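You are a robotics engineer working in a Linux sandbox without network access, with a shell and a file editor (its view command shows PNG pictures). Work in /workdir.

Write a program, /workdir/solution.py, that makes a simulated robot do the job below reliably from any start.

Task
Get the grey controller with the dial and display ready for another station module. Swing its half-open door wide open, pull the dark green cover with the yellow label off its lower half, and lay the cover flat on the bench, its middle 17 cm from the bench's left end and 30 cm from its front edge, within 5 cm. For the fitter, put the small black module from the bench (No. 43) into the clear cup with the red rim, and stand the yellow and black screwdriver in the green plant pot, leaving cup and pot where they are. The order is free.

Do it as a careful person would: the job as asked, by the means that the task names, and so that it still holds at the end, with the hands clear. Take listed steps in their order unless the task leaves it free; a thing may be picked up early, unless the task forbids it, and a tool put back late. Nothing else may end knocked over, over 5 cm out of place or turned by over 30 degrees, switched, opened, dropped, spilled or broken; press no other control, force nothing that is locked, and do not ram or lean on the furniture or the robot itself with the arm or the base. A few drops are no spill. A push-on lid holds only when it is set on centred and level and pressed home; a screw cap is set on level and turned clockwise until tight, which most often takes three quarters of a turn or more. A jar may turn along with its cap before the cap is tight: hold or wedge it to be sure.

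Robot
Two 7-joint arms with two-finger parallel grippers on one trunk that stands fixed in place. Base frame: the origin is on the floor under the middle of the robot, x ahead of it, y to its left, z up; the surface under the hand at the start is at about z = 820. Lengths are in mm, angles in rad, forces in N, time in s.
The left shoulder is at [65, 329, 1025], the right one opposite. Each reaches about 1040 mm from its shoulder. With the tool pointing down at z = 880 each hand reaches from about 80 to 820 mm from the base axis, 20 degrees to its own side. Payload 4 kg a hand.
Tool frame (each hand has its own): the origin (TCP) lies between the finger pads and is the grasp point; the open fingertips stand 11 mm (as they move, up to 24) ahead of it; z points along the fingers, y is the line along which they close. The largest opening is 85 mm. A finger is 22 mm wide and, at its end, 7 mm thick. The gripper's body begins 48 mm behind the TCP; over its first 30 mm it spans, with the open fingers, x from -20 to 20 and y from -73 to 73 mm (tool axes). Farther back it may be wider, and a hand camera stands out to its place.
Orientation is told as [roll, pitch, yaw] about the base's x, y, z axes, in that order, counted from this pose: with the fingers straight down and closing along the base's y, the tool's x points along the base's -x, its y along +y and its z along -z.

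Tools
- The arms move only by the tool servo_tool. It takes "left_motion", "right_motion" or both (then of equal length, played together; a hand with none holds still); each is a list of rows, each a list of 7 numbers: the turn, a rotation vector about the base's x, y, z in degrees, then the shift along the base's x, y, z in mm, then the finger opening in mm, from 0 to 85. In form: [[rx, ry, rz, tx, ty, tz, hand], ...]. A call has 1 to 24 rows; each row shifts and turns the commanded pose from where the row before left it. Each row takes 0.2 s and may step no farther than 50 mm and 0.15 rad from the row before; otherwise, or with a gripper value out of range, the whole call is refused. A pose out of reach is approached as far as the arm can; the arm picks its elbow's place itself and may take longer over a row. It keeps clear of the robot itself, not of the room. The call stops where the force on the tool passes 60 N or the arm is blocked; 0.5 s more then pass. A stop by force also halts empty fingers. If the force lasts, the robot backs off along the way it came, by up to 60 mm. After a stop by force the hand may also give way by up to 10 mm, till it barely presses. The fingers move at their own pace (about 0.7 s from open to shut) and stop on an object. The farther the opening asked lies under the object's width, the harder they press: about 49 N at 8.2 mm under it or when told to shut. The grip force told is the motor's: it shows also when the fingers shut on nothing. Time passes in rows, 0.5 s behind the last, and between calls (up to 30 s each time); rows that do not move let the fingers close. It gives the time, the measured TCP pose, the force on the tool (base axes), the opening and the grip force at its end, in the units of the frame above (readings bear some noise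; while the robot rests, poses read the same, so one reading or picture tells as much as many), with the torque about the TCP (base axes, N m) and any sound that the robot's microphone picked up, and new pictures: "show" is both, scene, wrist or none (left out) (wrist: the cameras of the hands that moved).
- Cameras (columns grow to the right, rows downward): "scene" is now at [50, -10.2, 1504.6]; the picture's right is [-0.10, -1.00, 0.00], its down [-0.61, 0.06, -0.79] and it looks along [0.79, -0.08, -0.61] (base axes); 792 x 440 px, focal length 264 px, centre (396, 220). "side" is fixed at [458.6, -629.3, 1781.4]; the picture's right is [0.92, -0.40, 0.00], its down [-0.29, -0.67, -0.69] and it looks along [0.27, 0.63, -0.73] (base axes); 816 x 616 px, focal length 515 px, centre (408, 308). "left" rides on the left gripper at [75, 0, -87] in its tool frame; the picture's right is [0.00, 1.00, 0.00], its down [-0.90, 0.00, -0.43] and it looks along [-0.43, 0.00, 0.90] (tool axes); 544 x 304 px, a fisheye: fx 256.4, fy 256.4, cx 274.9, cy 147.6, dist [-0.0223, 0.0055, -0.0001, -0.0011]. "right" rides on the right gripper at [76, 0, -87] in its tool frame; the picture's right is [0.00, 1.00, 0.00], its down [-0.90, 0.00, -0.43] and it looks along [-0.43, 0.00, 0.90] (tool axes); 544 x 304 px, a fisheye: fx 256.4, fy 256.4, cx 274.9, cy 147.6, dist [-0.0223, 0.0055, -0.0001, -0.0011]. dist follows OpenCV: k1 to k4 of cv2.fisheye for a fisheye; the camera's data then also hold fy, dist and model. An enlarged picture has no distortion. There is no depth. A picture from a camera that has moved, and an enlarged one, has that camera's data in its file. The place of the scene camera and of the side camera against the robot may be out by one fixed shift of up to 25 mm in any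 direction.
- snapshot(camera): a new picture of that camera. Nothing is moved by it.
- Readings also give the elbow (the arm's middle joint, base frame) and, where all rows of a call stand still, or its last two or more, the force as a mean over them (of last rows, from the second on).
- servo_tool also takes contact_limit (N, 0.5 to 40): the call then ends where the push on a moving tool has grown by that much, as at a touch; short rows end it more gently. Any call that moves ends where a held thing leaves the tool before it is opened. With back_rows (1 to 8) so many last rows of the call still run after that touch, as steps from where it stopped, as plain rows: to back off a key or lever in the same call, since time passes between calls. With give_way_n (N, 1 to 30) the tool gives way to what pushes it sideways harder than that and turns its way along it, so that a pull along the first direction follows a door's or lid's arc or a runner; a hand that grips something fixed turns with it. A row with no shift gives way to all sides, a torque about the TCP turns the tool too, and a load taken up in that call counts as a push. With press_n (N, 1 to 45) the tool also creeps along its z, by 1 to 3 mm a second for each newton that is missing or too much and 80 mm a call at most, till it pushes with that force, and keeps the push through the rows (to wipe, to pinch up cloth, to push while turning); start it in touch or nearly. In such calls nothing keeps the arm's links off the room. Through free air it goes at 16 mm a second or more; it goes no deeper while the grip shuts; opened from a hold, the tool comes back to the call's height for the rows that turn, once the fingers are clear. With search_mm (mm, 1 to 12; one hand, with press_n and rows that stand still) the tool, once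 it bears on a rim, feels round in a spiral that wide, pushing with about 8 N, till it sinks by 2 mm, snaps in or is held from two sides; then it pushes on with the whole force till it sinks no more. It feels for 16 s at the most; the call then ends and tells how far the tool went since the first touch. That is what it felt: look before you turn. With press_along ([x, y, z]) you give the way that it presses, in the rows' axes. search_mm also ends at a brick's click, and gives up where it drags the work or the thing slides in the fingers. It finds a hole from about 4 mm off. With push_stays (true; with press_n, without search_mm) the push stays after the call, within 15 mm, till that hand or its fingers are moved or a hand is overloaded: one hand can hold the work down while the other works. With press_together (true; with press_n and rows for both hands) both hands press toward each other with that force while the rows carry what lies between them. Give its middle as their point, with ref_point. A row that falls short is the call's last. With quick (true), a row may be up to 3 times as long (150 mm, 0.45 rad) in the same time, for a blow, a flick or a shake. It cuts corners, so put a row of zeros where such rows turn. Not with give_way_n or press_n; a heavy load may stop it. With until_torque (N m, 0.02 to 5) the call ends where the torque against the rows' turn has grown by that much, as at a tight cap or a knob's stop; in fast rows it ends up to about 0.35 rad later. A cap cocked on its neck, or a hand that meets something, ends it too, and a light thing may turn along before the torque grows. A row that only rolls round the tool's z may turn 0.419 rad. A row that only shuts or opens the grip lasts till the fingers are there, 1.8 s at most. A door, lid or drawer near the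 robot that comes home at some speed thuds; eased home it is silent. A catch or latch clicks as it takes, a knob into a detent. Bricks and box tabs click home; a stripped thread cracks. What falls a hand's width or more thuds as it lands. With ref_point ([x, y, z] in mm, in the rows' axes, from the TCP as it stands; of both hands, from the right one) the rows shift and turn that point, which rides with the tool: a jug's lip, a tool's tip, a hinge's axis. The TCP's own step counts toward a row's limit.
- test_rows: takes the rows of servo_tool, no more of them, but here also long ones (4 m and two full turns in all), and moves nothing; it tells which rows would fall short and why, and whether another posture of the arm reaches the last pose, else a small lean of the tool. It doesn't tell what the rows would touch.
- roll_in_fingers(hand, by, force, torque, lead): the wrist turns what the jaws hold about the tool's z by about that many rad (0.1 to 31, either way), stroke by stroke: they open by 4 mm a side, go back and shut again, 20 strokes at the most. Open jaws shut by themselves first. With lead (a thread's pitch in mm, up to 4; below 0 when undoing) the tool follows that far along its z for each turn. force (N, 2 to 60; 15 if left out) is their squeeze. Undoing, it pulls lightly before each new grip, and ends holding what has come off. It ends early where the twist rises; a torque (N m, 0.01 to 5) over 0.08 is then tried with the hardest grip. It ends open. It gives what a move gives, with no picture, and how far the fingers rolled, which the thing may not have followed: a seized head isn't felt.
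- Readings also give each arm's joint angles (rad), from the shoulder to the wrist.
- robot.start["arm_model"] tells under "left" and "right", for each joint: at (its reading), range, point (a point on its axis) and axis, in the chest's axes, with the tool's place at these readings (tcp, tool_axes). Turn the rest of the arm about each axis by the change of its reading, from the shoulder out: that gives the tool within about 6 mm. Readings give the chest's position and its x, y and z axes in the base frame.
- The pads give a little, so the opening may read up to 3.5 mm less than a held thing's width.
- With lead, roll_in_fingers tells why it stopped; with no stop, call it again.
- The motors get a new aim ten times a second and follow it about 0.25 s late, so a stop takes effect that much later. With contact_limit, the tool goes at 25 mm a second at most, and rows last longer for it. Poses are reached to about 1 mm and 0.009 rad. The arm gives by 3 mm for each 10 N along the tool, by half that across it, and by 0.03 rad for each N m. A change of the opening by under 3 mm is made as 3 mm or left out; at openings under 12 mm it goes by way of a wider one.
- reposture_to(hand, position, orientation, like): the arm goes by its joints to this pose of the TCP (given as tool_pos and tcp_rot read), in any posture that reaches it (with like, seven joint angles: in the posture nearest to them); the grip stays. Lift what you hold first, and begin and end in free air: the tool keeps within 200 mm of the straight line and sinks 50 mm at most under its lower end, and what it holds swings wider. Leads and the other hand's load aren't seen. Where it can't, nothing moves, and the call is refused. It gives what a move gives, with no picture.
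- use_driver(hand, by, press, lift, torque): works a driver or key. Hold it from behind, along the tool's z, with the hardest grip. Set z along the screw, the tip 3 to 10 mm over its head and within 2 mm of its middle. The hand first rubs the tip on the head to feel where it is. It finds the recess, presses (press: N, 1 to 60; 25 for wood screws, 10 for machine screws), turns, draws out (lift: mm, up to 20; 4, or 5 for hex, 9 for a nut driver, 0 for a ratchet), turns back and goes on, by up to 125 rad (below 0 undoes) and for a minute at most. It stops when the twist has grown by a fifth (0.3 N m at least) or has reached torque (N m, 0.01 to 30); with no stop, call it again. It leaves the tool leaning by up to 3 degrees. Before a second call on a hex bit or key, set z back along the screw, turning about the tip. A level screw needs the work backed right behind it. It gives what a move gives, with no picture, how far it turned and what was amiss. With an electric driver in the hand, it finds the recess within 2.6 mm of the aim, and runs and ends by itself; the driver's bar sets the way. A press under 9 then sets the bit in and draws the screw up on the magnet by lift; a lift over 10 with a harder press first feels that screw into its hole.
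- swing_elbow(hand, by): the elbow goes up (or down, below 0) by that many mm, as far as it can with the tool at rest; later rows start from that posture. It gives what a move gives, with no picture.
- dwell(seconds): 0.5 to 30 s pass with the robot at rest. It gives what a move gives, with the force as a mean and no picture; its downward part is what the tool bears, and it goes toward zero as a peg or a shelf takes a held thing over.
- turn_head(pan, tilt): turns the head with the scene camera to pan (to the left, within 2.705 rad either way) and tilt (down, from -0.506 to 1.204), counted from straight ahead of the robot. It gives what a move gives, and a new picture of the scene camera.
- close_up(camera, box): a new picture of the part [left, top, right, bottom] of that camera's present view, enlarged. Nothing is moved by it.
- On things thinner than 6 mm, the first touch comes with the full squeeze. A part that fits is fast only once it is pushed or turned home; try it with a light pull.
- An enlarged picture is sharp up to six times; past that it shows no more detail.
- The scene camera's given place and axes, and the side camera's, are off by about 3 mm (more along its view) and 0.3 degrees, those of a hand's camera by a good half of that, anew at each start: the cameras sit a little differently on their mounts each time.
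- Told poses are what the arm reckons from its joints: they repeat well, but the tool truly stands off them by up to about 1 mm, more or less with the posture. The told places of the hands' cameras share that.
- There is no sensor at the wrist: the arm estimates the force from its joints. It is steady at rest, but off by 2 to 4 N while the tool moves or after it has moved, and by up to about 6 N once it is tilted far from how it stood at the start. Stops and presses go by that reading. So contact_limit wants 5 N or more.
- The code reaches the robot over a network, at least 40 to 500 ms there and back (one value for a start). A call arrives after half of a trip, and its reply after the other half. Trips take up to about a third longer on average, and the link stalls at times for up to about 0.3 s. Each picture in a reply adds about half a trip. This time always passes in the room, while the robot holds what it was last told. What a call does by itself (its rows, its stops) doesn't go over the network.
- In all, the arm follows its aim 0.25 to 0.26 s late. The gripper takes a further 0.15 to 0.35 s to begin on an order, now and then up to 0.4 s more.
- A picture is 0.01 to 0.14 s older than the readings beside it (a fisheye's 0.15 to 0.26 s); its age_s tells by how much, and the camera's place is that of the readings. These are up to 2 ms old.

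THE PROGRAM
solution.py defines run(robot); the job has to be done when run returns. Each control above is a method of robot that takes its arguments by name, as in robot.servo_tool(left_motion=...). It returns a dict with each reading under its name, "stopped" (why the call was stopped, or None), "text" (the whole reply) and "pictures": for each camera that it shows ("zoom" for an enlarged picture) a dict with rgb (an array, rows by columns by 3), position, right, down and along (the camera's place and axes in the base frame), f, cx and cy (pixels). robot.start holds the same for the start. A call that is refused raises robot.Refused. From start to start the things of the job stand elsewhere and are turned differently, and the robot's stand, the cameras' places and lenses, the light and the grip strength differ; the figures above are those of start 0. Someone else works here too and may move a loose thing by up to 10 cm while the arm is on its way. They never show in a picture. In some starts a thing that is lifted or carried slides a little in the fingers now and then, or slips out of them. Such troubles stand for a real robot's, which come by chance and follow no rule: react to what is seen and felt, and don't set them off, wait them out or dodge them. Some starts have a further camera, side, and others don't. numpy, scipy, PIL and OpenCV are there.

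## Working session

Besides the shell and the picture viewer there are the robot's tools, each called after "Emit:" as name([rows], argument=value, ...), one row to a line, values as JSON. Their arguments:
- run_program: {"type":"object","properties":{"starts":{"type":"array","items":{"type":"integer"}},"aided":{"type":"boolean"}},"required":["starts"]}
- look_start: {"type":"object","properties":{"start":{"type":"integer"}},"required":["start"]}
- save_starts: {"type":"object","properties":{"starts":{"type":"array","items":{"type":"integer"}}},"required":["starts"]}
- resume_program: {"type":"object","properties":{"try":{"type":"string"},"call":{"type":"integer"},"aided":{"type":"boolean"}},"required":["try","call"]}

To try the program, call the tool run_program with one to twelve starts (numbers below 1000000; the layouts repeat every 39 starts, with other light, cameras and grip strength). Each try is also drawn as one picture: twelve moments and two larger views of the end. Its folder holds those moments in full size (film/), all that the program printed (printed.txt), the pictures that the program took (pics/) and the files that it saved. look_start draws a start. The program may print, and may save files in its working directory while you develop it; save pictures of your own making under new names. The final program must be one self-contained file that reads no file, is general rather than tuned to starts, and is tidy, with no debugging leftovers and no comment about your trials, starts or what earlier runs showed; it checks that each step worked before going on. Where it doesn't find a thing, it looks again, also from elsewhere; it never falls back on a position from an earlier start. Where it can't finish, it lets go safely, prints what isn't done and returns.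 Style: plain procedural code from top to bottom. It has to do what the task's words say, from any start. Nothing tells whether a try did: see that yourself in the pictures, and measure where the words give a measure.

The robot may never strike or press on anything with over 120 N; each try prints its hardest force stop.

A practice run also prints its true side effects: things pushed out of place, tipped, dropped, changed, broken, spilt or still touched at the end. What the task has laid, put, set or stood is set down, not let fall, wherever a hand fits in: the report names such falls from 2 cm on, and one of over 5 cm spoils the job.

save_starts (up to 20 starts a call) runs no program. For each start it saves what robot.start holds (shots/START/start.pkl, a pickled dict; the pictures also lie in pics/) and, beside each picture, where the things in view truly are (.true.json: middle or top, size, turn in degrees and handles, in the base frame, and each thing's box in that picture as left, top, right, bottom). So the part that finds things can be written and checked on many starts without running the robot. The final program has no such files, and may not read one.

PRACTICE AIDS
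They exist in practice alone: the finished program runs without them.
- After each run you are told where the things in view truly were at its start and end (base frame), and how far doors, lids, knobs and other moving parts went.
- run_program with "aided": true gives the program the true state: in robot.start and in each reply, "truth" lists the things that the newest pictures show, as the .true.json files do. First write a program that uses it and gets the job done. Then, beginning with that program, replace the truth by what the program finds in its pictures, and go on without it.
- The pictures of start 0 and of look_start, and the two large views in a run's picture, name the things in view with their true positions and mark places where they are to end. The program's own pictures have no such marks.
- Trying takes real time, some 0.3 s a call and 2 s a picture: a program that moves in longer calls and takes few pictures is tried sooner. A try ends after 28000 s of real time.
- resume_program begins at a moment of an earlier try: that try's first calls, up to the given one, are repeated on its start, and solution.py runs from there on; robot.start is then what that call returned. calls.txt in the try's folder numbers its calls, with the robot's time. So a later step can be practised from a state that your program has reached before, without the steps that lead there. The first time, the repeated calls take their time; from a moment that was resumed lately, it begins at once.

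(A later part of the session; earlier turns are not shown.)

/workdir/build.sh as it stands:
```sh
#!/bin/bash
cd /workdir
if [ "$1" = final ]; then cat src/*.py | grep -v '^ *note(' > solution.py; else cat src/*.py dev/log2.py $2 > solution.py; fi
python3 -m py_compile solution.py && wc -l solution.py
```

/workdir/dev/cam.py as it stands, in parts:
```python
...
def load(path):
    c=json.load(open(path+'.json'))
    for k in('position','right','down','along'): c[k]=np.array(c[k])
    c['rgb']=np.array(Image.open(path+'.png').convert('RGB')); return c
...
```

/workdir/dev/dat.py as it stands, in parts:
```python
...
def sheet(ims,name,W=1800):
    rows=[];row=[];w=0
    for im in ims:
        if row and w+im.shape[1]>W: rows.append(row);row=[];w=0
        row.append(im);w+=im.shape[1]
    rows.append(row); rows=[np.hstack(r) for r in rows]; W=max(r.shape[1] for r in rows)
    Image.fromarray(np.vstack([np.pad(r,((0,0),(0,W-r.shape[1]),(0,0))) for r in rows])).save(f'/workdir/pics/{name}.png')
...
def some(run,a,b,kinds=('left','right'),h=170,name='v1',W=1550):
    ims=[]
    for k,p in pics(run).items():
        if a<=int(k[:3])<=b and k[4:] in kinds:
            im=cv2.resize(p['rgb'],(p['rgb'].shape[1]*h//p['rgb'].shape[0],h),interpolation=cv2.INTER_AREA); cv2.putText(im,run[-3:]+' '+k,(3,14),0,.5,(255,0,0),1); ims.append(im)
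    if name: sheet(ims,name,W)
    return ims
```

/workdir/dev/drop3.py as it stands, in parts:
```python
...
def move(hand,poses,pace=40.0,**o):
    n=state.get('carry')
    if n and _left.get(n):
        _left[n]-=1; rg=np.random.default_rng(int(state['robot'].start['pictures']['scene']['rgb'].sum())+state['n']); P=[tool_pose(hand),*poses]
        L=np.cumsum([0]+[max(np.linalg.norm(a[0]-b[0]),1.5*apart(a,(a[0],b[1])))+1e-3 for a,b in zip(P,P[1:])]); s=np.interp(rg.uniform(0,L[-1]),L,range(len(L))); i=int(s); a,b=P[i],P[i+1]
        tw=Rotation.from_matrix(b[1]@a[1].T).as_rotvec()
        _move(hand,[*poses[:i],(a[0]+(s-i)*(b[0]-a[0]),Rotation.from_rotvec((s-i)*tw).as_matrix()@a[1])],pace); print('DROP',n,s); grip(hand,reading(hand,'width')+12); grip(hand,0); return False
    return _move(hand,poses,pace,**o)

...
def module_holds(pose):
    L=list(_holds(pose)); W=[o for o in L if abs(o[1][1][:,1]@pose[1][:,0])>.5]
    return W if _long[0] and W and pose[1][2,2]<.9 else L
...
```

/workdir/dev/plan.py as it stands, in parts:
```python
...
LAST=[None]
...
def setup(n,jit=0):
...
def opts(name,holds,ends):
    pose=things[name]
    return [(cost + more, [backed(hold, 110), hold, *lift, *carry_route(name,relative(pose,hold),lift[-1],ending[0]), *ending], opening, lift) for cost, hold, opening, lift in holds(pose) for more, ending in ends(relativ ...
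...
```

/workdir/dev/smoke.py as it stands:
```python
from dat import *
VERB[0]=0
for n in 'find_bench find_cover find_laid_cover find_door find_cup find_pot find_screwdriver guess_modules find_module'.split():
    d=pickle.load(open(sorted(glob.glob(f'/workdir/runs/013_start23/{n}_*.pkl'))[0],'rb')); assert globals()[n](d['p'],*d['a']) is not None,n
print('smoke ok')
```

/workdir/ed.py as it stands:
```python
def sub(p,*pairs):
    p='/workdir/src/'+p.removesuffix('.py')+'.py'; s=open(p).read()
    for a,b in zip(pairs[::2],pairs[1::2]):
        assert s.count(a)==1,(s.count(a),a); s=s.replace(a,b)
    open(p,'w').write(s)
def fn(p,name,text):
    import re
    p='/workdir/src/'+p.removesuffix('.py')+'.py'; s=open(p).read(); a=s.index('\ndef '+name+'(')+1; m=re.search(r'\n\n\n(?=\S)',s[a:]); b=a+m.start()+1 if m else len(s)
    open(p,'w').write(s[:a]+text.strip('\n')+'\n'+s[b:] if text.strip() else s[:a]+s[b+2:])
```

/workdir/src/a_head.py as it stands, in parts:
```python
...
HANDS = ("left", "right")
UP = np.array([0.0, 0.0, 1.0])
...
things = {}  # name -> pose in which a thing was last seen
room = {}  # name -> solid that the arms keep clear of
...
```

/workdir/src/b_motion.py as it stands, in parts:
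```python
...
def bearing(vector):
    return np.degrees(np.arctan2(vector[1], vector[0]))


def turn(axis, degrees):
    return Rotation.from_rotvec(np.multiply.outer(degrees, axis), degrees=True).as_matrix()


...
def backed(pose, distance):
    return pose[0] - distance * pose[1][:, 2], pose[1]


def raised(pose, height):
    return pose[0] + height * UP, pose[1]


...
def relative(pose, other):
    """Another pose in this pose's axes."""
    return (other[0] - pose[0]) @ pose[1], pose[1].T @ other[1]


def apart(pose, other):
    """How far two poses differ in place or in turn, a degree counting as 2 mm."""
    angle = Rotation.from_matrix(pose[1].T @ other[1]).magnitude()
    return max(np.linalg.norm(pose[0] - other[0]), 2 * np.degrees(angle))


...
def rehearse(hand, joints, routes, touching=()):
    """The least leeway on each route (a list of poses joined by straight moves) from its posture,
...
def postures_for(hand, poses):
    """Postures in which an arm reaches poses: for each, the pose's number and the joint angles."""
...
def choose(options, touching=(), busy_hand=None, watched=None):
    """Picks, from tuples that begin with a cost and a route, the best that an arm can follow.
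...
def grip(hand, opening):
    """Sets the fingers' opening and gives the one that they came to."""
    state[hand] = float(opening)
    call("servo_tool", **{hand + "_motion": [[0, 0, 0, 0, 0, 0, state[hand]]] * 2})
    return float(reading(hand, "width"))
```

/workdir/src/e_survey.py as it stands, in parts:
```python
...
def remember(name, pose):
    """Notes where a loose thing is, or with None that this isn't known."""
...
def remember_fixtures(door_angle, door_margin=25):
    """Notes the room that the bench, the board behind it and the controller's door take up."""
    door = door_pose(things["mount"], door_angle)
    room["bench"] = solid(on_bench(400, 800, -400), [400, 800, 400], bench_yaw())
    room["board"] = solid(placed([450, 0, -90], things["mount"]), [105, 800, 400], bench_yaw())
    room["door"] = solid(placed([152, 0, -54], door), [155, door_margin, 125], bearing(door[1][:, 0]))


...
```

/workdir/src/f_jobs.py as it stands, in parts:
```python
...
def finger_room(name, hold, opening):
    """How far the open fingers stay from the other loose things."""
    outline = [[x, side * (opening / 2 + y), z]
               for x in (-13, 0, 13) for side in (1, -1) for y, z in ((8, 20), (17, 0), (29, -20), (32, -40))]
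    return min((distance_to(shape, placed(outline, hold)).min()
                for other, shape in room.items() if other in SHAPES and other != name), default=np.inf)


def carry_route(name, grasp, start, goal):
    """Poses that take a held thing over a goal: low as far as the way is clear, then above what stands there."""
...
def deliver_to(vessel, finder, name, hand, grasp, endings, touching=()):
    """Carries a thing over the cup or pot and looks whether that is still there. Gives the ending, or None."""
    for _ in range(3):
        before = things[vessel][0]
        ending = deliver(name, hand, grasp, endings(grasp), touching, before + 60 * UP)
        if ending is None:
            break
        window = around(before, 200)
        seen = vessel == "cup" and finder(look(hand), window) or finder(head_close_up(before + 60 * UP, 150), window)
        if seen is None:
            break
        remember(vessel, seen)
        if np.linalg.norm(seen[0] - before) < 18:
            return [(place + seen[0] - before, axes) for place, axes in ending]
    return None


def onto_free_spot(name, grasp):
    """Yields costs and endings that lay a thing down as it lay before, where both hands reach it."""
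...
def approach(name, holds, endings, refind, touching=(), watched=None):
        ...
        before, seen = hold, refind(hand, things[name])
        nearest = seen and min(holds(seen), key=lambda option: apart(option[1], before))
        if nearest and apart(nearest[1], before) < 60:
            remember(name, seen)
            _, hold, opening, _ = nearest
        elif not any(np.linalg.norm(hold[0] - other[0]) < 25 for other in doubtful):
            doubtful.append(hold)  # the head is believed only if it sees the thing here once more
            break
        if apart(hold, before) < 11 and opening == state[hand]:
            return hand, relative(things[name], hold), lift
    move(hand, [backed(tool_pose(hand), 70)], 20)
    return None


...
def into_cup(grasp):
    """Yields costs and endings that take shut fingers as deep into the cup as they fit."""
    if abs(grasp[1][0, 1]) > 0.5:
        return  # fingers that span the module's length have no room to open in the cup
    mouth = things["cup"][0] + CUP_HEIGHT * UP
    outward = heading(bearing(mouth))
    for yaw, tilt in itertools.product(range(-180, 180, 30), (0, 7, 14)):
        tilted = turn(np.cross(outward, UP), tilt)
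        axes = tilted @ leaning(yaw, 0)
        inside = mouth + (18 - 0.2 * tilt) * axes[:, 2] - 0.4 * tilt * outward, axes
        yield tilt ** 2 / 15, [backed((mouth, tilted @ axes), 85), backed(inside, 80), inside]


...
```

```bash
cd /workdir && ./build.sh final
python3 ev.py '024_*'; cat lg.sh; grep -h DROP runs/024_*/printed.txt; for s in 4 18; do echo; echo START $s; awk '/DROP/{f=1} f' runs/024_start$s/printed.txt | grep -E "^==|SEEN mod|choose|held|thud" | cut -c1-120 | awk '!(/choose/ && !/None/)' | grep -v "module_is_in" | uniq | head -34; done
```

```text
1367 solution.py
024_start10 D25 M39 n=60 ['All done.'] cup3 pot2 scr3 mod12 | 13:refused
024_start18 D25 M41 M61 M82 M103 M128 M142 M163 M189 n=210 ['Not done: put the module into the cup'] cup4 pot6 scr3 mod23 | 128:noplan 163:noplan 166:noplan 178:noplan 178:noplan
024_start34 D24 M38 M58 n=84 ['All done.'] cup1 pot3 scr3 mod3 | 13:refused
024_start37 D24 M40 M59 n=94 ['All done.'] cup2 pot1 scr3 mod12 | 13:refused 52:thud
024_start4 D24 M40 M60 M63 M66 M72 M75 M78 M81 n=84 ['Not done: put the module into the cup'] cup1 pot3 scr0 mod1 | 12:refused 53:thud 60:noplan 60:noplan 63:noplan 63:noplan 66:noplan 66:noplan 72:noplan 72:noplan 75:noplan 75:noplan 78:noplan 78:noplan 81:noplan 81:noplan
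#!/bin/bash
# lg.sh RUN from to
sed -e 's/: the force on the tool changed.*got/ TOUCH/' -e 's/array(//g' -e 's/, */,/g' -e 's/  */ /g' -e 's/ g0\.[0-9]//' /workdir/runs/$1/printed.txt | grep -v -e turn_head -e '^ \. way' -e '^ \. cup' -e '^ \. pot' | awk -v a="${2:-0}" -v b="${3:-9999}" '{ if (match($0,/^ \[[0-9]+\]/)) n=substr($0,3,RLENGTH-3)+0; if (n>=a && n<=b) print substr($0,1,230) }'
DROP module 2.7617128500977333
DROP module 2.5200965428513697
DROP module 2.445732900083329
DROP module 2.193432390916324
DROP module 2.2759130477494294

START 4
  [53] 126.0 servo r p[675.6, -62.3, 997.0] w34.5 g0.1 F[-1.3, 0.2, -0.8]   ['heard: thud']
== put_module_in_cup -> None 12
  SEEN module [ 772.6 -103.2  831. ] ERR [ 0.6 -0.2  0. ]
== put_module_in_cup
  . choose 216 None
  . choose 960 None
== put_module_in_cup -> None 20
  SEEN module [ 772.7 -103.3  831. ] ERR [ 0.7 -0.3  0. ]
== put_module_in_cup
  . choose 216 None
  . choose 960 None
== put_module_in_cup -> None 26
  SEEN module [ 772.6 -103.3  831. ] ERR [ 0.6 -0.3  0. ]
== put_module_in_cup
  . choose 288 None
  . choose 960 None
== put_module_in_cup -> None 32
  SEEN module [ 772.5 -103.3  831. ] ERR [ 0.5 -0.3  0. ]
== door_is_open
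== door_is_open -> True 34
  SEEN module [ 772.6 -103.1  831. ] ERR [ 0.6 -0.1  0. ]
== put_module_in_cup
  . choose 216 None
  . choose 960 None
== put_module_in_cup -> None 41
  SEEN module [ 772.6 -103.2  831. ] ERR [ 0.6 -0.2  0. ]
== put_module_in_cup
  . choose 288 None
  . choose 1056 None
== put_module_in_cup -> None 48
  SEEN module [ 772.7 -103.1  831. ] ERR [ 0.7 -0.1  0. ]
== put_module_in_cup
  . choose 216 None
  . choose 960 None

START 18
== put_module_in_cup -> None 12
  SEEN module [843.1 102.3 842. ] ERR [7.1 2.3 0. ]
== put_module_in_cup
  SEEN module [837.6  97.4 842. ] ERR [ 1.6 -2.6  0. ]
  SEEN module [839.6  98.3 842. ] ERR [ 3.6 -1.7  0. ]
  SEEN module [839.   97.8 842. ] ERR [ 3.  -2.2  0. ]
== put_module_in_cup -> None 22
  SEEN module [843.1 102.3 842. ] ERR [7.1 2.3 0. ]
== put_module_in_cup
  SEEN module [838.   97.5 842. ] ERR [ 2.  -2.5  0. ]
  SEEN module [838.8  99.2 842. ] ERR [ 2.8 -0.8  0. ]
  SEEN module [842.  96. 842.] ERR [ 6. -4.  0.]
== put_module_in_cup -> None 31
  SEEN module [843.1 102.3 842. ] ERR [7.1 2.3 0. ]
== put_module_in_cup
  SEEN module [837.7  97.5 842. ] ERR [ 1.7 -2.5  0. ]
  SEEN module [839.7  98.8 842. ] ERR [ 3.7 -1.2  0. ]
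  SEEN module [838.4  98.7 842. ] ERR [ 2.4 -1.3  0. ]
== put_module_in_cup -> None 40
  SEEN module [843.1 102.2 842. ] ERR [7.1 2.2 0. ]
== door_is_open
== door_is_open -> True 44
  SEEN module [859.4 102.8 831. ] ERR [ 23.4   2.8 -11. ]
== put_module_in_cup
  . choose 504 None
== put_module_in_cup -> None 55
  SEEN module [843.1 102.3 842. ] ERR [7.1 2.3 0. ]
== put_module_in_cup
  SEEN module [838.   97.6 842. ] ERR [ 2.  -2.4  0. ]
  SEEN module [840.1  97.6 842. ] ERR [ 4.1 -2.4  0. ]
  SEEN module [839.6  97.3 842. ] ERR [ 3.6 -2.7  0. ]
== put_module_in_cup -> None 64
  SEEN module [859.4 102.7 831. ] ERR [ 23.4   2.7 -11. ]
== put_module_in_cup
```

```bash
cd /workdir && ./lg.sh 024_start4 57 60 | cut -c1-170; echo; ./lg.sh 024_start18 61 78 | cut -c1-200 | grep -v -e close_up -e snapshot; grep -n "def choose" -A8 dev/log2.py | cut -c1-220; ls runs/024_start18 | head -30 | tr '\n' ' '; cd dev; OMP_NUM_THREADS=1 python3 -c "
from dat import *
sheet(some('024_start18',72,100,('left','right','zoom'),200,None)+some('024_start4',70,80,('zoom',),200,None),'v1',1500)"
```

```text
 [57] 135.8 repos r p[212.9,-786.9,1143.0] w30.0 F[-0.7,-0.3,-1.5] dq 0.07 
 [59] close_up scene
 SEEN cup [ 714. -180. 867.5] ERR [ 0. 0. -0.5]
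 SEEN pot [ 615. -420.3 880. ] ERR [ 3. -1.3 0. ]
 . driver [293.74 94.31 835.5 ] [0.68 0.67 0.44 2.56] [0.83 0.67]
 SEEN screwdriver [332.2 139.1 835.5] ERR [0.2 0.1 0.5]
 . module [ 772.49 -103.14 831. ] [(170,[0.5])),(170,[0.5])),(284,[0.8])),(284,[0.8])),(279,[0.87])),(279,[0.87])),(265,[ 0.81,-0.5 ]))] 0.01
 [60] close_up scene
 . module [ 772.6 -103.18 831. ] [(6087,[0.51])),(6121,[0.52])),(10948,[0.88])),(10876,[0.88])),(9909,[0.88])),(9907,[0.88])),(9621,[ 0.84,-0.5 ]))] 0.01
 SEEN module [ 772.6 -103.2 831. ] ERR [ 0.6 -0.2 0. ]
== module_is_in_cup -> False 15
== put_module_in_cup
 . choose 216 None
 . choose 960 None
== put_module_in_cup -> None 20
== module_is_in_cup

 . module [ 542.81 -600.97 837. ] [(3393,[0.32])),(3413,[0.32])),(1554,[0.13])),(1515,[0.13])),(3608,[0.33])),(3607,[0.33])),(2745,[ 0.38,-0.55]))] 0.06
 . module [ 360.51 -662.1 837. ] [(-226,[-0.42])),(-236,[-0.44])),(-212,[-0.41])),(-203,[-0.39])),(-129,[-0.36])),(-116,[-0.34])),(-194,[-0.41,-0.67]))] 0.08
 SEEN module [843.1 102.3 842. ] ERR [7.1 2.3 0. ]
== module_is_in_cup -> False 16
== put_module_in_cup
 . choose 1008 ('left',193.3,205.2,[ 0.37,0.96,0.74,0.92,-1.07,1.19,-1.98]))
 [62] 144.4 repos l p[685.7,373.5,1164.5] w30.1 F[0.9,0.0,1.5] dq 0.04 
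 [63] 147.0 repos l p[796.7,153.2,947.6] w30.1 F[1.3,-0.1,1.7] dq 0.04 
 . choose 1 ('left',193.3,202.3,[ 0.36,0.95,0.69,0.92,-1.03,1.17,-1.99]))
 [64] 148.7 servo l p[796.7,153.6,947.6] w64.1 F[1.3,-0.1,1.6] 
 . choose 1 ('left',0,5.5,[ 0.35,0.95,0.69,0.92,-1.03,1.17,-1.99]))
 [65] 149.8 servo l p[813.1,135.8,906.5] w64.1 F[1.8,-0.3,0.7] 
 . module [837.55 97.41 842. ] [(23204,[0.95])),(23200,[0.95])),(16896,[0.87])),(16850,[0.85])),(16117,[0.94])),(15357,[0.95])),(17432,[ 0.94,-0.47]))] 0.04
 SEEN module [837.6 97.4 842. ] ERR [ 1.6 -2.6 0. ]
 [68] 151.4 servo l p[813.0,135.7,905.4] w64.1 F[2.0,0.0,0.4] 
 . choose 1 ('left',0,5.5,[ 0.35,1.04,0.66,0.87,-1.06,1.12,-2. ]))
 [69] 153.0 servo l p[800.4,122.6,905.2] w64.1 F[1.1,-0.3,1.7] 
 . module [839.56 98.26 842. ] [(22076,[1.])),(22636,[0.98])),(15699,[0.79])),(15873,[0.8])),(16329,[0.97])),(15301,[0.96])),(16385,[ 0.99,-0.5 ]))] 0.16
 SEEN module [839.6 98.3 842. ] ERR [ 3.6 -1.7 0. ]
 [72] 154.6 servo l p[800.5,122.2,905.6] w64.1 F[1.4,0.2,1.4] 
 . choose 1 ('left',0,5.5,[ 0.5 ,0.98,0.74,1.05,-1.04,0.95,-2.22]))
 [73] 155.8 servo l p[805.7,127.4,904.5] w64.1 F[0.0,-0.8,-0.1] 
 . module [839.03 97.81 842. ] [(23548,[0.99])),(23548,[0.99])),(16089,[0.8])),(16249,[0.8])),(16578,[0.97])),(15635,[0.95])),(16735,[ 0.99,-0.5 ]))] 0.11
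 SEEN module [839. 97.8 842. ] ERR [ 3. -2.2 0. ]
 [76] 157.8 servo l p[779.4,149.8,965.2] w64.1 F[1.3,-0.3,-1.5] 
== put_module_in_cup -> None 22
== module_is_in_cup
 [77] 162.3 repos l p[480.4,605.4,1207.8] w64.1 F[0.4,0.9,0.2] dq 0.01 
 [78] 166.2 repos l p[212.9,786.6,1142.6] w64.1 F[1.9,0.1,-1.0] dq 0.05 
calls.txt film film.png find_bench_007_001.pkl find_bench_023_005.pkl find_cover_010_002.pkl find_cover_017_003.pkl find_cup_025_006.pkl find_cup_039_010.pkl find_cup_059_021.pkl find_cup_080_034.pkl find_cup_101_047.pkl find_cup_122_060.pkl find_cup_126_070.pkl find_cup_140_081.pkl find_cup_161_094.pkl find_cup_187_105.pkl find_cup_208_118.pkl find_door_017_004.pkl find_door_037_009.pkl find_module_039_014.pkl find_module_039_015.pkl find_module_040_016.pkl find_module_040_017.pkl find_module_041_018.pkl find_module_041_019.pkl find_module_047_020.pkl find_module_059_025.pkl find_module_059_026.pkl find_module_060_027.pkl 
```

View /workdir/pics/v1.png

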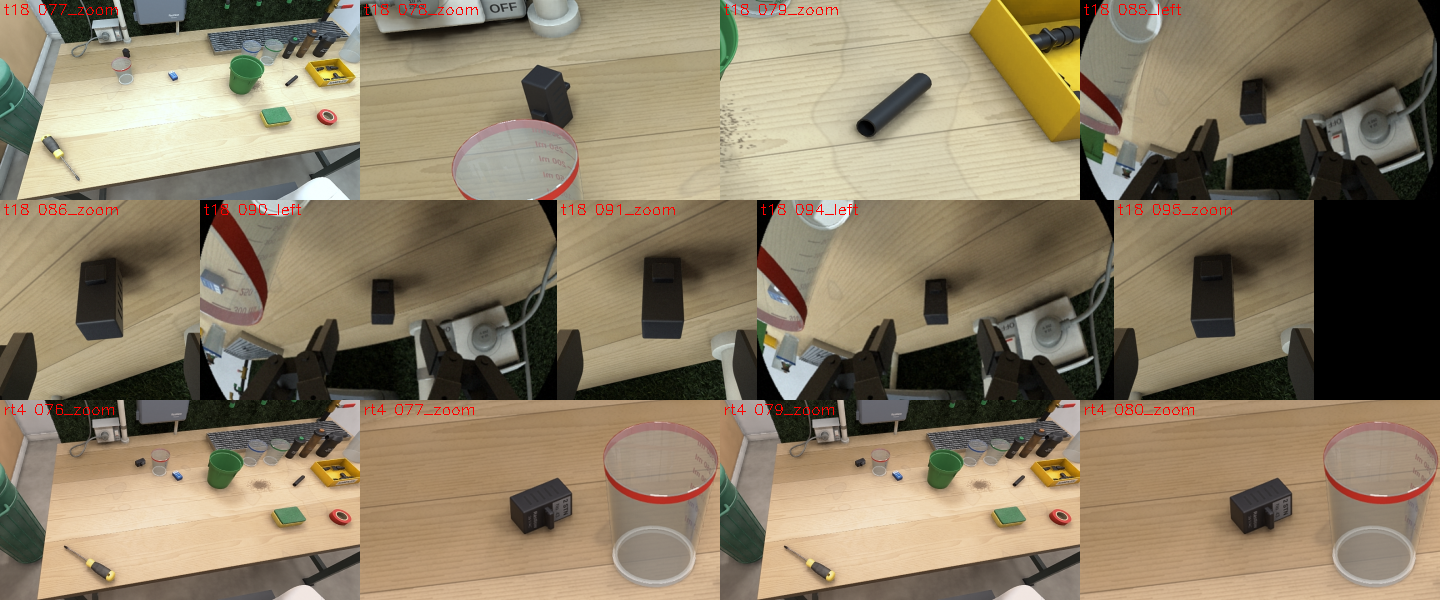

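```bash
cd /workdir && cat dev/plan.py | cut -c1-260; cat dev/fake.py | cut -c1-200 | head -20; tail -9 dev/drop3.py | cut -c1-150; grep -n "_long\|_pick\|_holds" dev/log2.py | cut -c1-200
```

```text
import sys,glob,time,pickle,numpy as np
sys.path.insert(0,'/workdir')
for f in sorted(glob.glob('/workdir/src/*.py')): exec(compile(open(f).read(),f,'exec'))
from summ import truth
np.set_printoptions(precision=1,suppress=True,linewidth=200)
LAST=[None]
def note(*a): LAST[0]=a
class Fake:
    class Refused(Exception): pass
    def __init__(s,n): s.start=pickle.load(open(f'/workdir/shots/{n}/start.pkl','rb')); s.r=dict(s.start); s.n=0; s.z=[]
    def reposture_to(s,hand,position,orientation,like):
        s.n+=1; s.z.append(position[2] if position else 0); s.r.update({hand+'_joint angles':like,hand+'_tool_pos':position,hand+'_tcp_rot':orientation}); return s.r
def move(hand,poses,*a,**k):
    R=state['robot']; q=rehearse(hand,reading(hand,'joint angles')[None],[poses])[1][0]; R.r[hand+'_joint angles']=q; state['readings'].update(R.r); R.n+=10; return True
def setup(n,jit=0):
    R=Fake(n); T=truth(n); rg=np.random.default_rng(n+jit)
    state.clear(); room.clear(); things.clear()
    state.update({"robot": R, "readings": dict(R.start), "left": 85.0, "right": 85.0, "head shift": np.zeros(3)})
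    piv=np.array(T['controller door']['pivot']); G=np.array([piv[0]-386,piv[1]-40,820.])
    room["trunk"] = solid([0, 0, 800], [0, 0, 800], radius=130)
    room["stand"] = solid([0, 0, 450], [140, 420, 450])
    room["bench"] = solid([900, 0, 480], [750, 2000, 480])
    room["board"] = solid([1060, 0, 1000], [500, 2000, 1000])
    ok=all([take_posture(h,PARKED) for h in HANDS])
    things['bench']=(G+[-300,170,0],np.eye(3)); things['mount']=(G+[390,-150,403.5],axes_from(-heading(0),heading(-90)))
    remember_fixtures(80)
    def J(): return heading(rg.uniform(0,360))*100*bool(jit)
    c=lambda k:np.array(T[k]['centre'])+J()
    remember('cup',(c('catch cup')*[1,1,0]+820*UP,np.eye(3))); remember('pot',(c('plastic plant pot')*[1,1,0]+820*UP,np.eye(3)))
    remember('module',(c('station module'),turn(UP,T['station module']['yaw']+90+bool(jit)*rg.uniform(-30,30))@turn([0,1,0],-10)))
    y=T['flat screwdriver']['yaw']; p=c('flat screwdriver')-59*heading(y); p[0]=max(p[0],G[0]-280); p[1]=min(p[1],G[1]+150); remember('screwdriver',(p,axes_from(heading(y),UP)))
    state['free spots']=np.array([[430,0,820.]])
    return ok,G
TT=[time.time()]
def tr(label,options,touching):
    t=TT[0]; c=choose(options,touching,watched=things['pot'][0]+60*UP if label=='sd' else None); TT[0]=time.time(); R=state['robot']; R.n=0; R.z=[]
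    if c is None: return f'{label} NONE {time.time()-t:.0f}s'
    b=LAST[0][2]; dt=time.time()-t; a=take_posture(c[1],c[2]); k=R.n; w=LAST[0]; a2=take_posture(c[1],PARKED)
    if not a2: R.reposture_to(c[1],0,0,PARKED); state['readings'].update(R.r)
    return f"{label} {b[0][0]} {b[1]:.0f}/{b[2]:.0f} n{k} w{w[1]}/{w[2]}"+('' if a and a2 else ' NOWAY')
def opts(name,holds,ends):
    pose=things[name]
    return [(cost + more, [backed(hold, 110), hold, *lift, *carry_route(name,relative(pose,hold),lift[-1],ending[0]), *ending], opening, lift) for cost, hold, opening, lift in holds(pose) for more, ending in ends(relative(pose, hold))]
if __name__=='__main__':
  jit=int(sys.argv[1])
  for n in eval(sys.argv[2]):
    try: ok,G=setup(n,jit)
    except KeyError as e: print(n,'no truth',e); continue
    remember_fixtures(80,50); room["unseen"] = solid(on_bench(400, 800), [400, 800, 130], bench_yaw())
    lk=tr('look',[(abs(way - 30) / 10, [backed((placed([-40, 0, 0], things['mount']) + 40 * UP, leaning(way, 100)), 225)]) for way in (10, 20, 30,40,50)],[]); del room['unseen']; remember_fixtures(80)
    o=[lk,tr('door',door_sweeps(63),['door'])]; remember_fixtures(160)
    o.append(tr('mod',opts('module',module_holds,into_cup),['module','cup'])); del room['module']
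    o.append(tr('sd',opts('screwdriver',screwdriver_holds,into_pot),['screwdriver'])); del room['screwdriver']
    remember('cover',things['mount']); o.append(tr('cov',opts('cover',cover_holds,onto_goal),['cover','board']))
    print(n,'' if ok else 'NOPARK',G[:2],' | '.join(o),flush=True)
import pickle,sys,numpy as np
sys.path.insert(0,'/workdir')
from summ import truth
class Fake:
    class Refused(Exception): pass
    def __init__(s,n,ns):
        s.start=pickle.load(open(f'/workdir/shots/{n}/start.pkl','rb')); T=truth(n); T.pop('goal'); s.start['truth']=list(T.values()); s.r=dict(s.start); s.ns=ns
    def reposture_to(s,hand,position,orientation,like):
        q0=np.array(s.r[hand+'_joint angles']); P=s.ns['forward'](hand,np.linspace(q0,like,20))[0]
        print(hand,np.round(like,2),np.round(position),'stray',np.linalg.norm(P-np.linspace(P[0],P[-1],20),axis=1).max().round(),'sag',(min(P[0,2],P[-1,2])-P[:,2].min()).round())
        s.r.update({hand+'_joint angles':like,hand+'_tool_pos':position,hand+'_tcp_rot':orientation}); return s.r
    return _move(hand,poses,pace,**o)

_holds=module_holds; _pick=pick_up; _long=[True]
def module_holds(pose):
    L=list(_holds(pose)); W=[o for o in L if abs(o[1][1][:,1]@pose[1][:,0])>.5]
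    return W if _long[0] and W and pose[1][2,2]<.9 else L
def pick_up(name,hand,*a):
    if state[hand]>30: _long[0]=False
    return _pick(name,hand,*a)
```

```bash
cd /workdir && PYTHONPATH=/workdir python3 - <<'E'
from ed import *
sub('f_jobs','''    if abs(grasp[1][0, 1]) > 0.5:
        return  # fingers that span the module's length have no room to open in the cup
''','''    by_ridge, lengthwise = grasp[0][2] > 25, abs(grasp[1][0, 1]) > 0.5
    if lengthwise and not by_ridge:
        return  # fingers that span the whole body have no room to open in the cup
''',
'''    for _ in range(3):
        grip(hand, opening)
''','''    for tolerance in (11, 22, 44):
        grip(hand, opening)
''','apart(hold, before) < 11 and','apart(hold, before) < tolerance and')
E
./build.sh final
cat > dev/pm.py <<'E'
exec(open('/workdir/dev/plan.py').read().split("if __name__")[0])
ok,G=setup(4); remember_fixtures(160)
remember('cup',(np.array([714,-180,820.]),np.eye(3))); remember('module',(np.array([772.6,-103,831]),turn(UP,134)@turn([1,0,0],90)))
for cost,hold,opening,lift in module_holds(things['module']):
    out=[]
    for hand in HANDS:
        n,q=postures_for(hand,[backed(hold,110)])
        if not len(n): out.append('noIK'); continue
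        g=[rehearse(hand,q,[r]*len(q),t)[0].max() for r,t in (([backed(hold,110)],['module','cup']),([backed(hold,110),hold],['module','cup']),([backed(hold,110),hold],['module','cup','board']),([backed(hold,110),hold],['module']),([backed(hold,110),hold,raised(hold,150)],['module','cup']))]
        out.append(' '.join(f'{x:3.0f}' for x in g))
    if abs(hold[1][2,2])<.88 or abs(hold[1][2,2])>.97: print(round(cost),(hold[1][:,2]*10).round().astype(int),round(bearing(hold[1][:,0])),round(finger_room('module',hold,opening)),*out,sep=' | ')
print(room['board'][:2])
E
cd dev; OMP_NUM_THREADS=1 python3 -W ignore pm.py
```

```text
1368 solution.py
160 | [ 3 -4 -9] | 134 | 4 | 106  37  37  15  29 |  46  37  37  15 -13
107 | [  1  -1 -10] | 134 | 0 | noIK | noIK
100 | [  0   0 -10] | 134 | 0 | noIK | noIK
107 | [ -1   1 -10] | 134 | 0 | noIK | noIK
160 | [-3  4 -9] | 134 | 0 | noIK | noIK
160 | [-3  4 -9] | -46 | 0 | noIK | noIK
107 | [ -1   1 -10] | -46 | 0 | noIK | noIK
100 | [  0   0 -10] | -46 | 0 | noIK | noIK
107 | [  1  -1 -10] | -46 | 0 | noIK | noIK
160 | [ 3 -4 -9] | -46 | 4 | 103  37  37  15  25 |  43  37  37  15 -17
170 | [-4 -3 -9] | 44 | 52 | noIK | noIK
117 | [ -1  -1 -10] | 44 | 48 | noIK | noIK
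110 | [  0   0 -10] | 44 | 46 | noIK | noIK
117 | [  1   1 -10] | 44 | 46 | noIK |  14  14  14  11 -44
170 | [ 4  3 -9] | 44 | 30 | noIK | 132  37  37 -15  37
170 | [ 4  3 -9] | -136 | 30 | noIK | 104  37  37  -7  37
117 | [  1   1 -10] | -136 | 46 | noIK |  18  18  18  -6 -42
110 | [  0   0 -10] | -136 | 46 | noIK | noIK
117 | [ -1  -1 -10] | -136 | 48 | noIK | noIK
170 | [-4 -3 -9] | -136 | 52 | noIK | noIK
(array([1020. , -480. , 1223.5]), array([105., 800., 400.]))
```

```bash
cd /workdir/dev && cat > pm2.py <<'E'
exec(open('/workdir/dev/plan.py').read().split("if __name__")[0])
ok,G=setup(4); remember_fixtures(160)
remember('cup',(np.array([714,-180,820.]),np.eye(3))); remember('module',(np.array([772.6,-103,831]),turn(UP,134)@turn([1,0,0],90)))
cost,hold,opening,lift=next(module_holds(things['module'])); grasp=relative(things['module'],hold)
n,q=postures_for('left',[backed(hold,110)])
for more,ending in list(onto_free_spot('module',grasp))[2:5]:
    r=[backed(hold,110),hold,*lift,*carry_route('module',grasp,lift[-1],ending[0]),*ending]
    print([round(rehearse('left',q,[r[:i]]*len(q),['module'])[0].max()) for i in range(1,len(r)+1)],r[4][0])
print(choose(opts('module',module_holds,lambda g:onto_free_spot('module',g)),['module']) and LAST[0])
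print(choose(opts('module',module_holds,into_cup),['module','cup']) and LAST[0])
import pickle
print(sorted(glob.glob('/workdir/runs/024_start4/find_module_060*')))
d=pickle.load(open(sorted(glob.glob('/workdir/runs/024_start4/find_module_060*'))[0],'rb')); print(d[-1] if not isinstance(d,dict) else d.keys())
E
OMP_NUM_THREADS=1 python3 -W ignore pm2.py
```

```text
[77, 15, 15, 15, 15, 15, 15, 15, 15, 15] [762.6 -92.6 967.9]
[77, 15, 15, 15, 15, 15, 15, 15, 15, 15] [762.6 -92.6 967.9]
[77, 15, 15, 15, 15, 15, 15, 15, 15, 15] [762.6 -92.6 967.9]
('choose', 224, ('left', np.float64(160.0), np.float64(175.5), array([ 0.3,  0.9, -0.4,  1. ,  0.2,  0.8,  0.2])))
('choose', 504, ('right', 173.1, np.float64(308.5), array([ 0.9,  1.2,  1.3,  0.6, -0.7,  1.5,  2.1])))
['/workdir/runs/024_start4/find_module_060_022.pkl']
dict_keys(['p', 'a', 'k', 'r', 'T', 'things'])
```

```bash
cd /workdir/dev && sed -e "s|^remember('cup'.*|d=pickle.load(open('/workdir/runs/024_start4/find_module_060_022.pkl','rb')); remember('cup',d['things']['cup']); remember('module',d['r'][0]); things['mount']=d['things']['mount']; remember_fixtures(160)|" -e "s/if abs(hold\[1\]\[2,2\])<.88 or abs(hold\[1\]\[2,2\])>.97/if out!=['noIK']*2/" pm.py > pm3.py; OMP_NUM_THREADS=1 python3 -W ignore pm3.py
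```

```text
160 | [ 2 -5 -9] | -67 | 20 |  61  36  36  35 -21 | noIK
160 | [ 2 -5 -9] | 113 | 20 |  64  37  37  35 -18 | noIK
170 | [ 5  2 -9] | -157 | 2 | noIK | 109  37  37 -24  37
137 | [ 3  1 -9] | -157 | 12 | noIK |  95  39  39 -10  39
117 | [  2   1 -10] | -157 | 22 | noIK |  33  33  33  -3 -14
117 | [  2   1 -10] | 23 | 22 | noIK |  30  30  30   5 -18
137 | [ 3  1 -9] | 23 | 12 | noIK | 114  39  39 -10  39
170 | [ 5  2 -9] | 23 | 2 | noIK | 132  37  37 -24  37
(array([1018.7, -479.8, 1224.8]), array([105., 800., 400.]))
```

```bash
cd /workdir; sed -i 's/rg.uniform(0,L\[-1\])/rg.uniform(0.05,0.4)*L[-1]/' dev/drop3.py && ./build.sh final && (cd dev; OMP_NUM_THREADS=1 python3 -W ignore smoke.py | tail -1; OMP_NUM_THREADS=1 python3 -W ignore plan.py 0 '(0,4,10,18)' | grep -o "mod [^|]*") && ./build.sh dev dev/drop3.py
```

```text
1368 solution.py
smoke ok
mod r 0/7 n2 w1452/55 
mod r 3/11 n3 w1660/42 
mod l 3/10 n2 w1317/49 
mod l 3/10 n2 w1139/55 
1448 solution.py
```

Emit:
run_program(starts=[10,18,37,34], aided=true)

```text
start 10: the program ran to its end; ended at 228 s after 101 calls; force stops 0; side effects: none; picture: runs/025_start10/film.png
truly, at the start (base frame, mm): controller door middle [725.0, 149.0, 1277.0], turned to 80.0 degrees (shut 0.0, open 165.0); terminal cover middle [874.0, -30.0, 1224.0], turned -90.0 degrees; bench top top [565.0, -480.0, 820.0], turned -90.0 degrees; station module middle [613.0, 75.0, 837.0], turned -82.0 degrees; catch cup middle [670.0, -7.0, 868.0], turned 71.0 degrees; flat screwdriver middle [246.0, 42.0, 835.0], turned 120.0 degrees; plastic plant pot middle [471.0, -222.0, 880.0], turned 35.0 degrees; door latch middle [603.0, 134.0, 1258.0], turned to 0.0 degrees (shut 90.0, open 0.0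); block battery middle [616.0, -249.0, 828.0], turned -70.0 degrees; sponge middle [330.0, -600.0, 836.0]
truly, at the end (base frame, mm): controller door middle [839.0, 307.0, 1277.0], turned to 160.3 degrees (shut 0.0, open 165.0); terminal cover middle [874.0, -30.0, 1224.0], turned -90.0 degrees; bench top top [565.0, -480.0, 820.0], turned -90.0 degrees; station module middle [676.0, -1.0, 846.0], turned 6.0 degrees; catch cup middle [677.0, -9.0, 868.0], turned 73.0 degrees; flat screwdriver middle [246.0, 42.0, 835.0], turned 120.0 degrees; plastic plant pot middle [471.0, -222.0, 880.0], turned 35.0 degrees; insulating tape middle [300.0, -800.0, 829.0], turned -90.0 degrees; sponge middle [330.0, -600.0, 836.0]; cross screwdriver middle [270.0, -1050.0, 835.0], turned -90.0 degrees; barbed elbow middle [487.0, -902.0, 831.0], turned -90.0 degrees; pipe offcut middle [500.0, -760.0, 828.0], turned -60.0 degrees; barbed tee middle [487.0, -968.0, 831.0], turned -90.0 degrees
truly, parts that move: controller door turns from 0 (shut) to 165 (open) degrees: 80 at the start, 80 to 160.3 on the way, 160.3 at the end; door latch turns from 90 (shut) to 0 (open) degrees: 0 at the start, 0 to 0 on the way, 0 at the end; drip timer door turns from 0 (shut) to 115 (open) degrees: 0 at the start, 0 to 0 on the way, 0 at the end; controller dial turns from 0 (shut) to 315 (open) degrees: 0 at the start, 0 to 0 on the way, 0 at the end; rain bypass switch slides from 0 (shut) to 13 (open) mm: -0 at the start, -0 to -0 on the way, -0 at the end; station one bleed lever turns from 0 (shut) to 90 (open) degrees: 0 at the start, 0 to 0 on the way, 0 at the end; receiver antenna turns from 0 (shut) to 90 (open) degrees: 0 at the start, 0 to 0 on the way, 0 at the end; controller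 start button slides from 0 (shut) to 2 (open) mm: -0 at the start, -0 to -0 on the way, -0 at the end

start 18: the program ran to its end; ended at 218 s after 108 calls; force stops 0; side effects: none; picture: runs/025_start18/film.png
truly, at the start (base frame, mm): controller door middle [775.0, 299.0, 1277.0], turned to 80.0 degrees (shut 0.0, open 165.0); terminal cover middle [924.0, 120.0, 1224.0], turned -90.0 degrees; bench top top [615.0, -330.0, 820.0], turned -90.0 degrees; station module middle [663.0, 225.0, 837.0], turned -82.0 degrees; catch cup middle [687.0, 110.0, 868.0], turned 45.0 degrees; flat screwdriver middle [352.0, 323.0, 835.0], turned -142.0 degrees; plastic plant pot middle [562.0, -378.0, 880.0], turned 85.0 degrees; door latch middle [653.0, 284.0, 1258.0], turned to 0.0 degrees (shut 90.0, open 0.0); sponge middle [380.0, -450.0, 836.0]; insulating tape middle [350.0, -650.0, 829.0], turned -90.0 degrees; catch cup middle [705.0, -460.0, 868.0], turned -90.0 degrees; pipe offcut middle [550.0, -610.0, 828.0], turned -60.0 degrees
truly, at the end (base frame, mm): controller door middle [886.0, 456.0, 1277.0], turned to 159.0 degrees (shut 0.0, open 165.0); terminal cover middle [924.0, 120.0, 1224.0], turned -90.0 degrees; bench top top [615.0, -330.0, 820.0], turned -90.0 degrees; station module middle [690.0, 112.0, 841.0], turned 103.0 degrees; catch cup middle [687.0, 109.0, 868.0], turned 46.0 degrees; flat screwdriver middle [352.0, 323.0, 835.0], turned -142.0 degrees; plastic plant pot middle [562.0, -378.0, 880.0], turned 85.0 degrees; cross screwdriver middle [320.0, -900.0, 835.0], turned -90.0 degrees; insulating tape middle [350.0, -650.0, 829.0], turned -90.0 degrees; barbed tee middle [537.0, -818.0, 831.0],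 turned -90.0 degrees; barbed elbow middle [537.0, -752.0, 831.0], turned -90.0 degrees
truly, parts that move: controller door turns from 0 (shut) to 165 (open) degrees: 80 at the start, 80 to 159 on the way, 159 at the end; door latch turns from 90 (shut) to 0 (open) degrees: 0 at the start, 0 to 0 on the way, 0 at the end; station one bleed lever turns from 0 (shut) to 90 (open) degrees: 0 at the start, 0 to 0 on the way, 0 at the end; station one diaphragm stem slides from 0 (shut) to 6 (open) mm: -0 at the start, -0 to -0 on the way, -0 at the end; drip timer door turns from 0 (shut) to 115 (open) degrees: 0 at the start, 0 to 0 on the way, 0 at the end; station three bleed lever turns from 0 (shut) to 90 (open) degrees: 0 at the start, 0 to 0 on the way, 0 at the end; controller dial turns from 0 (shut) to 315 (open) degrees: 0 at the start, 0 to 0 on the way, 0 at the end; controller start button slides from 0 (shut) to 2 (open) mm: -0 at the start, -0 to -0 on the way, -0 at the end

start 37: the program ran to its end; ended at 400 s after 163 calls; force stops 0; side effects: none; picture: runs/025_start37/film.png
truly, at the start (base frame, mm): controller door middle [775.0, 199.0, 1277.0], turned to 80.0 degrees (shut 0.0, open 165.0); terminal cover middle [924.0, 20.0, 1224.0], turned -90.0 degrees; bench top top [615.0, -430.0, 820.0], turned -90.0 degrees; station module middle [663.0, 125.0, 837.0], turned -82.0 degrees; catch cup middle [551.0, -60.0, 868.0], turned -94.0 degrees; flat screwdriver middle [321.0, -56.0, 835.0], turned -87.0 degrees; plastic plant pot middle [560.0, -437.0, 880.0], turned 11.0 degrees; door latch middle [653.0, 184.0, 1258.0], turned to 0.0 degrees (shut 90.0, open 0.0); sponge middle [380.0, -550.0, 836.0]; block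 battery middle [666.0, -199.0, 828.0], turned -70.0 degrees
truly, at the end (base frame, mm): controller door middle [893.0, 358.0, 1277.0], turned to 161.8 degrees (shut 0.0, open 165.0); terminal cover middle [924.0, 20.0, 1224.0], turned -90.0 degrees; bench top top [615.0, -430.0, 820.0], turned -90.0 degrees; station module middle [552.0, -60.0, 840.0], turned -86.0 degrees; catch cup middle [551.0, -60.0, 868.0], turned -94.0 degrees; flat screwdriver middle [321.0, -56.0, 835.0], turned -87.0 degrees; plastic plant pot middle [560.0, -437.0, 880.0], turned 11.0 degrees; insulating tape middle [350.0, -750.0, 829.0], turned -90.0 degrees; cross screwdriver middle [320.0, -1000.0, 835.0], turned -90.0 degrees; sponge middle [380.0, -550.0, 836.0]; barbed elbow middle [537.0, -852.0, 831.0], turned -90.0 degrees
truly, parts that move: controller door turns from 0 (shut) to 165 (open) degrees: 80 at the start, 80 to 161.8 on the way, 161.8 at the end; door latch turns from 90 (shut) to 0 (open) degrees: 0 at the start, 0 to 0 on the way, 0 at the end; station one bleed lever turns from 0 (shut) to 90 (open) degrees: 0 at the start, 0 to 0 on the way, 0 at the end; drip timer door turns from 0 (shut) to 115 (open) degrees: 0 at the start, 0 to 0 on the way, 0 at the end; rain bypass switch slides from 0 (shut) to 13 (open) mm: -0 at the start, -0 to -0 on the way, -0 at the end; controller dial turns from 0 (shut) to 315 (open) degrees: 0 at the start, 0 to 0 on the way, 0 at the end; receiver antenna turns from 0 (shut) to 90 (open) degrees: 0 at the start, 0 to 0 on the way, 0 at the end; rain sensor test pin slides from 0 (shut) to 4 (open) mm: -0 at the start, -0 to -0 on the way, -0 at the end

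start 34: the program ran to its end; ended at 185 s after 83 calls; force stops 0; side effects: none; picture: runs/025_start34/film.png
truly, at the start (base frame, mm): controller door middle [725.0, 149.0, 1277.0], turned to 80.0 degrees (shut 0.0, open 165.0); terminal cover middle [874.0, -30.0, 1224.0], turned -90.0 degrees; bench top top [565.0, -480.0, 820.0], turned -90.0 degrees; station module middle [613.0, 75.0, 837.0], turned -82.0 degrees; catch cup middle [637.0, -147.0, 868.0], turned -112.0 degrees; flat screwdriver middle [349.0, 12.0, 835.0], turned -144.0 degrees; plastic plant pot middle [469.0, -414.0, 880.0], turned 174.0 degrees; door latch middle [603.0, 134.0, 1258.0], turned to 0.0 degrees (shut 90.0, open 0.0); block battery middle [616.0, -249.0, 828.0], turned -70.0 degrees; sponge middle [330.0, -600.0, 836.0]
truly, at the end (base frame, mm): controller door middle [840.0, 307.0, 1277.0], turned to 160.4 degrees (shut 0.0, open 165.0); terminal cover middle [874.0, -30.0, 1224.0], turned -90.0 degrees; bench top top [565.0, -480.0, 820.0], turned -90.0 degrees; station module middle [623.0, -157.0, 852.0], turned 54.0 degrees; catch cup middle [625.0, -146.0, 868.0], turned -107.0 degrees; flat screwdriver middle [349.0, 12.0, 835.0], turned -144.0 degrees; plastic plant pot middle [469.0, -414.0, 880.0], turned 174.0 degrees; insulating tape middle [300.0, -800.0, 829.0], turned -90.0 degrees; sponge middle [330.0, -600.0, 836.0]; cross screwdriver middle [270.0, -1050.0, 835.0], turned -90.0 degrees; barbed elbow middle [487.0, -902.0, 831.0], turned -90.0 degrees; pipe offcut middle [500.0, -760.0, 828.0], turned -60.0 degrees; barbed tee middle [487.0, -968.0, 831.0], turned -90.0 degrees
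truly, parts that move: controller door turns from 0 (shut) to 165 (open) degrees: 80 at the start, 80 to 160.4 on the way, 160.4 at the end; door latch turns from 90 (shut) to 0 (open) degrees: 0 at the start, 0 to 0 on the way, 0 at the end; drip timer door turns from 0 (shut) to 115 (open) degrees: 0 at the start, 0 to 0 on the way, 0 at the end; controller dial turns from 0 (shut) to 315 (open) degrees: 0 at the start, 0 to 0 on the way, 0 at the end; rain bypass switch slides from 0 (shut) to 13 (open) mm: -0 at the start, -0 to -0 on the way, -0 at the end; station one bleed lever turns from 0 (shut) to 90 (open) degrees: 0 at the start, 0 to 0 on the way, 0 at the end; controller start button slides from 0 (shut) to 2 (open) mm: -0 at the start, -0 to -0 on the way, -0 at the end; receiver antenna turns from 0 (shut) to 90 (open) degrees: 0 at the start, 0 to 0 on the way, 0 at the end
```

```bash
cd /workdir && ./build.sh final && cp solution.py dev/final_v3.py; python3 ev.py '025_*'; for s in 10 18 37 34; do echo -n "$s held widths: "; grep -oE " w[0-9.]+ g[1-9][0-9]" runs/025_start$s/printed.txt | awk '{w=int(substr($1,2)+.5); if (w>2) print w}' | uniq | tr '\n' ' '; echo; done; awk 'length>120' solution.py | wc -l; ./lg.sh 025_start37 56 150 | grep -E "^== put.*cup$|SEEN mod|None|TOUCH|held" | cut -c1-130 | grep -v -- '->' | head -40
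```

```text
1368 solution.py
025_start10 D26 M40 M59 M76 n=101 ['All done.'] cup4 pot2 scr4 mod12 | 14:refused 52:thud 59:noplan
025_start18 D25 M40 M59 M79 n=108 ['All done.'] cup4 pot6 scr3 mod7 | 59:noplan
025_start34 D23 M37 M57 n=83 ['All done.'] cup2 pot2 scr2 mod20 | 12:refused
025_start37 D24 M40 M59 M80 M102 M134 n=163 ['All done.'] cup2 pot1 scr2 mod6 | 13:refused 59:noplan
10 held widths: 4 50 22 
18 held widths: 4 44 36 
37 held widths: 5 49 23 
34 held widths: 4 22 
0
 SEEN module [539.4 57.9 837. ] ERR [5.4 1.9 1. ]
== put_module_in_cup
 . choose 0 None
 SEEN module [532.6 54.9 837. ] ERR [-1.4 -1.1 1. ]
 [72] 182.7 servo r p[404.9,160.1,852.6] w49.2 g39.9 F[1.2,-1.2,2.9] stopped in row 14 (right hand) TOUCH 
 SEEN module [410.8 164.1 837. ] ERR [4.8 4.1 1. ]
== put_module_in_cup
 SEEN module [406.3 159.8 837. ] ERR [ 0.3 -0.2 1. ]
 SEEN module [407. 160.2 837. ] ERR [1. 0.2 1. ]
 SEEN module [404.1 161.1 837. ] ERR [5.1 4.1 1. ]
== put_module_in_cup
 SEEN module [399.7 157. 837. ] ERR [ 0.7 -0. 1. ]
 SEEN module [398.8 156.4 837. ] ERR [-0.2 -0.6 1. ]
 SEEN module [399.4 157. 837. ] ERR [ 0.4 -0. 1. ]
 [123] 295.2 servo l p[485.6,37.9,852.5] w48.8 g39.9 F[0.1,1.0,0.7] stopped in row 14 (left hand) TOUCH 
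 SEEN module [487.4 41.3 837. ] ERR [2.4 2.3 1. ]
 SEEN module [487.5 41.3 837. ] ERR [2.5 2.3 1. ]
== put_module_in_cup
 SEEN module [484.4 39.7 837. ] ERR [-0.6 0.7 1. ]
```

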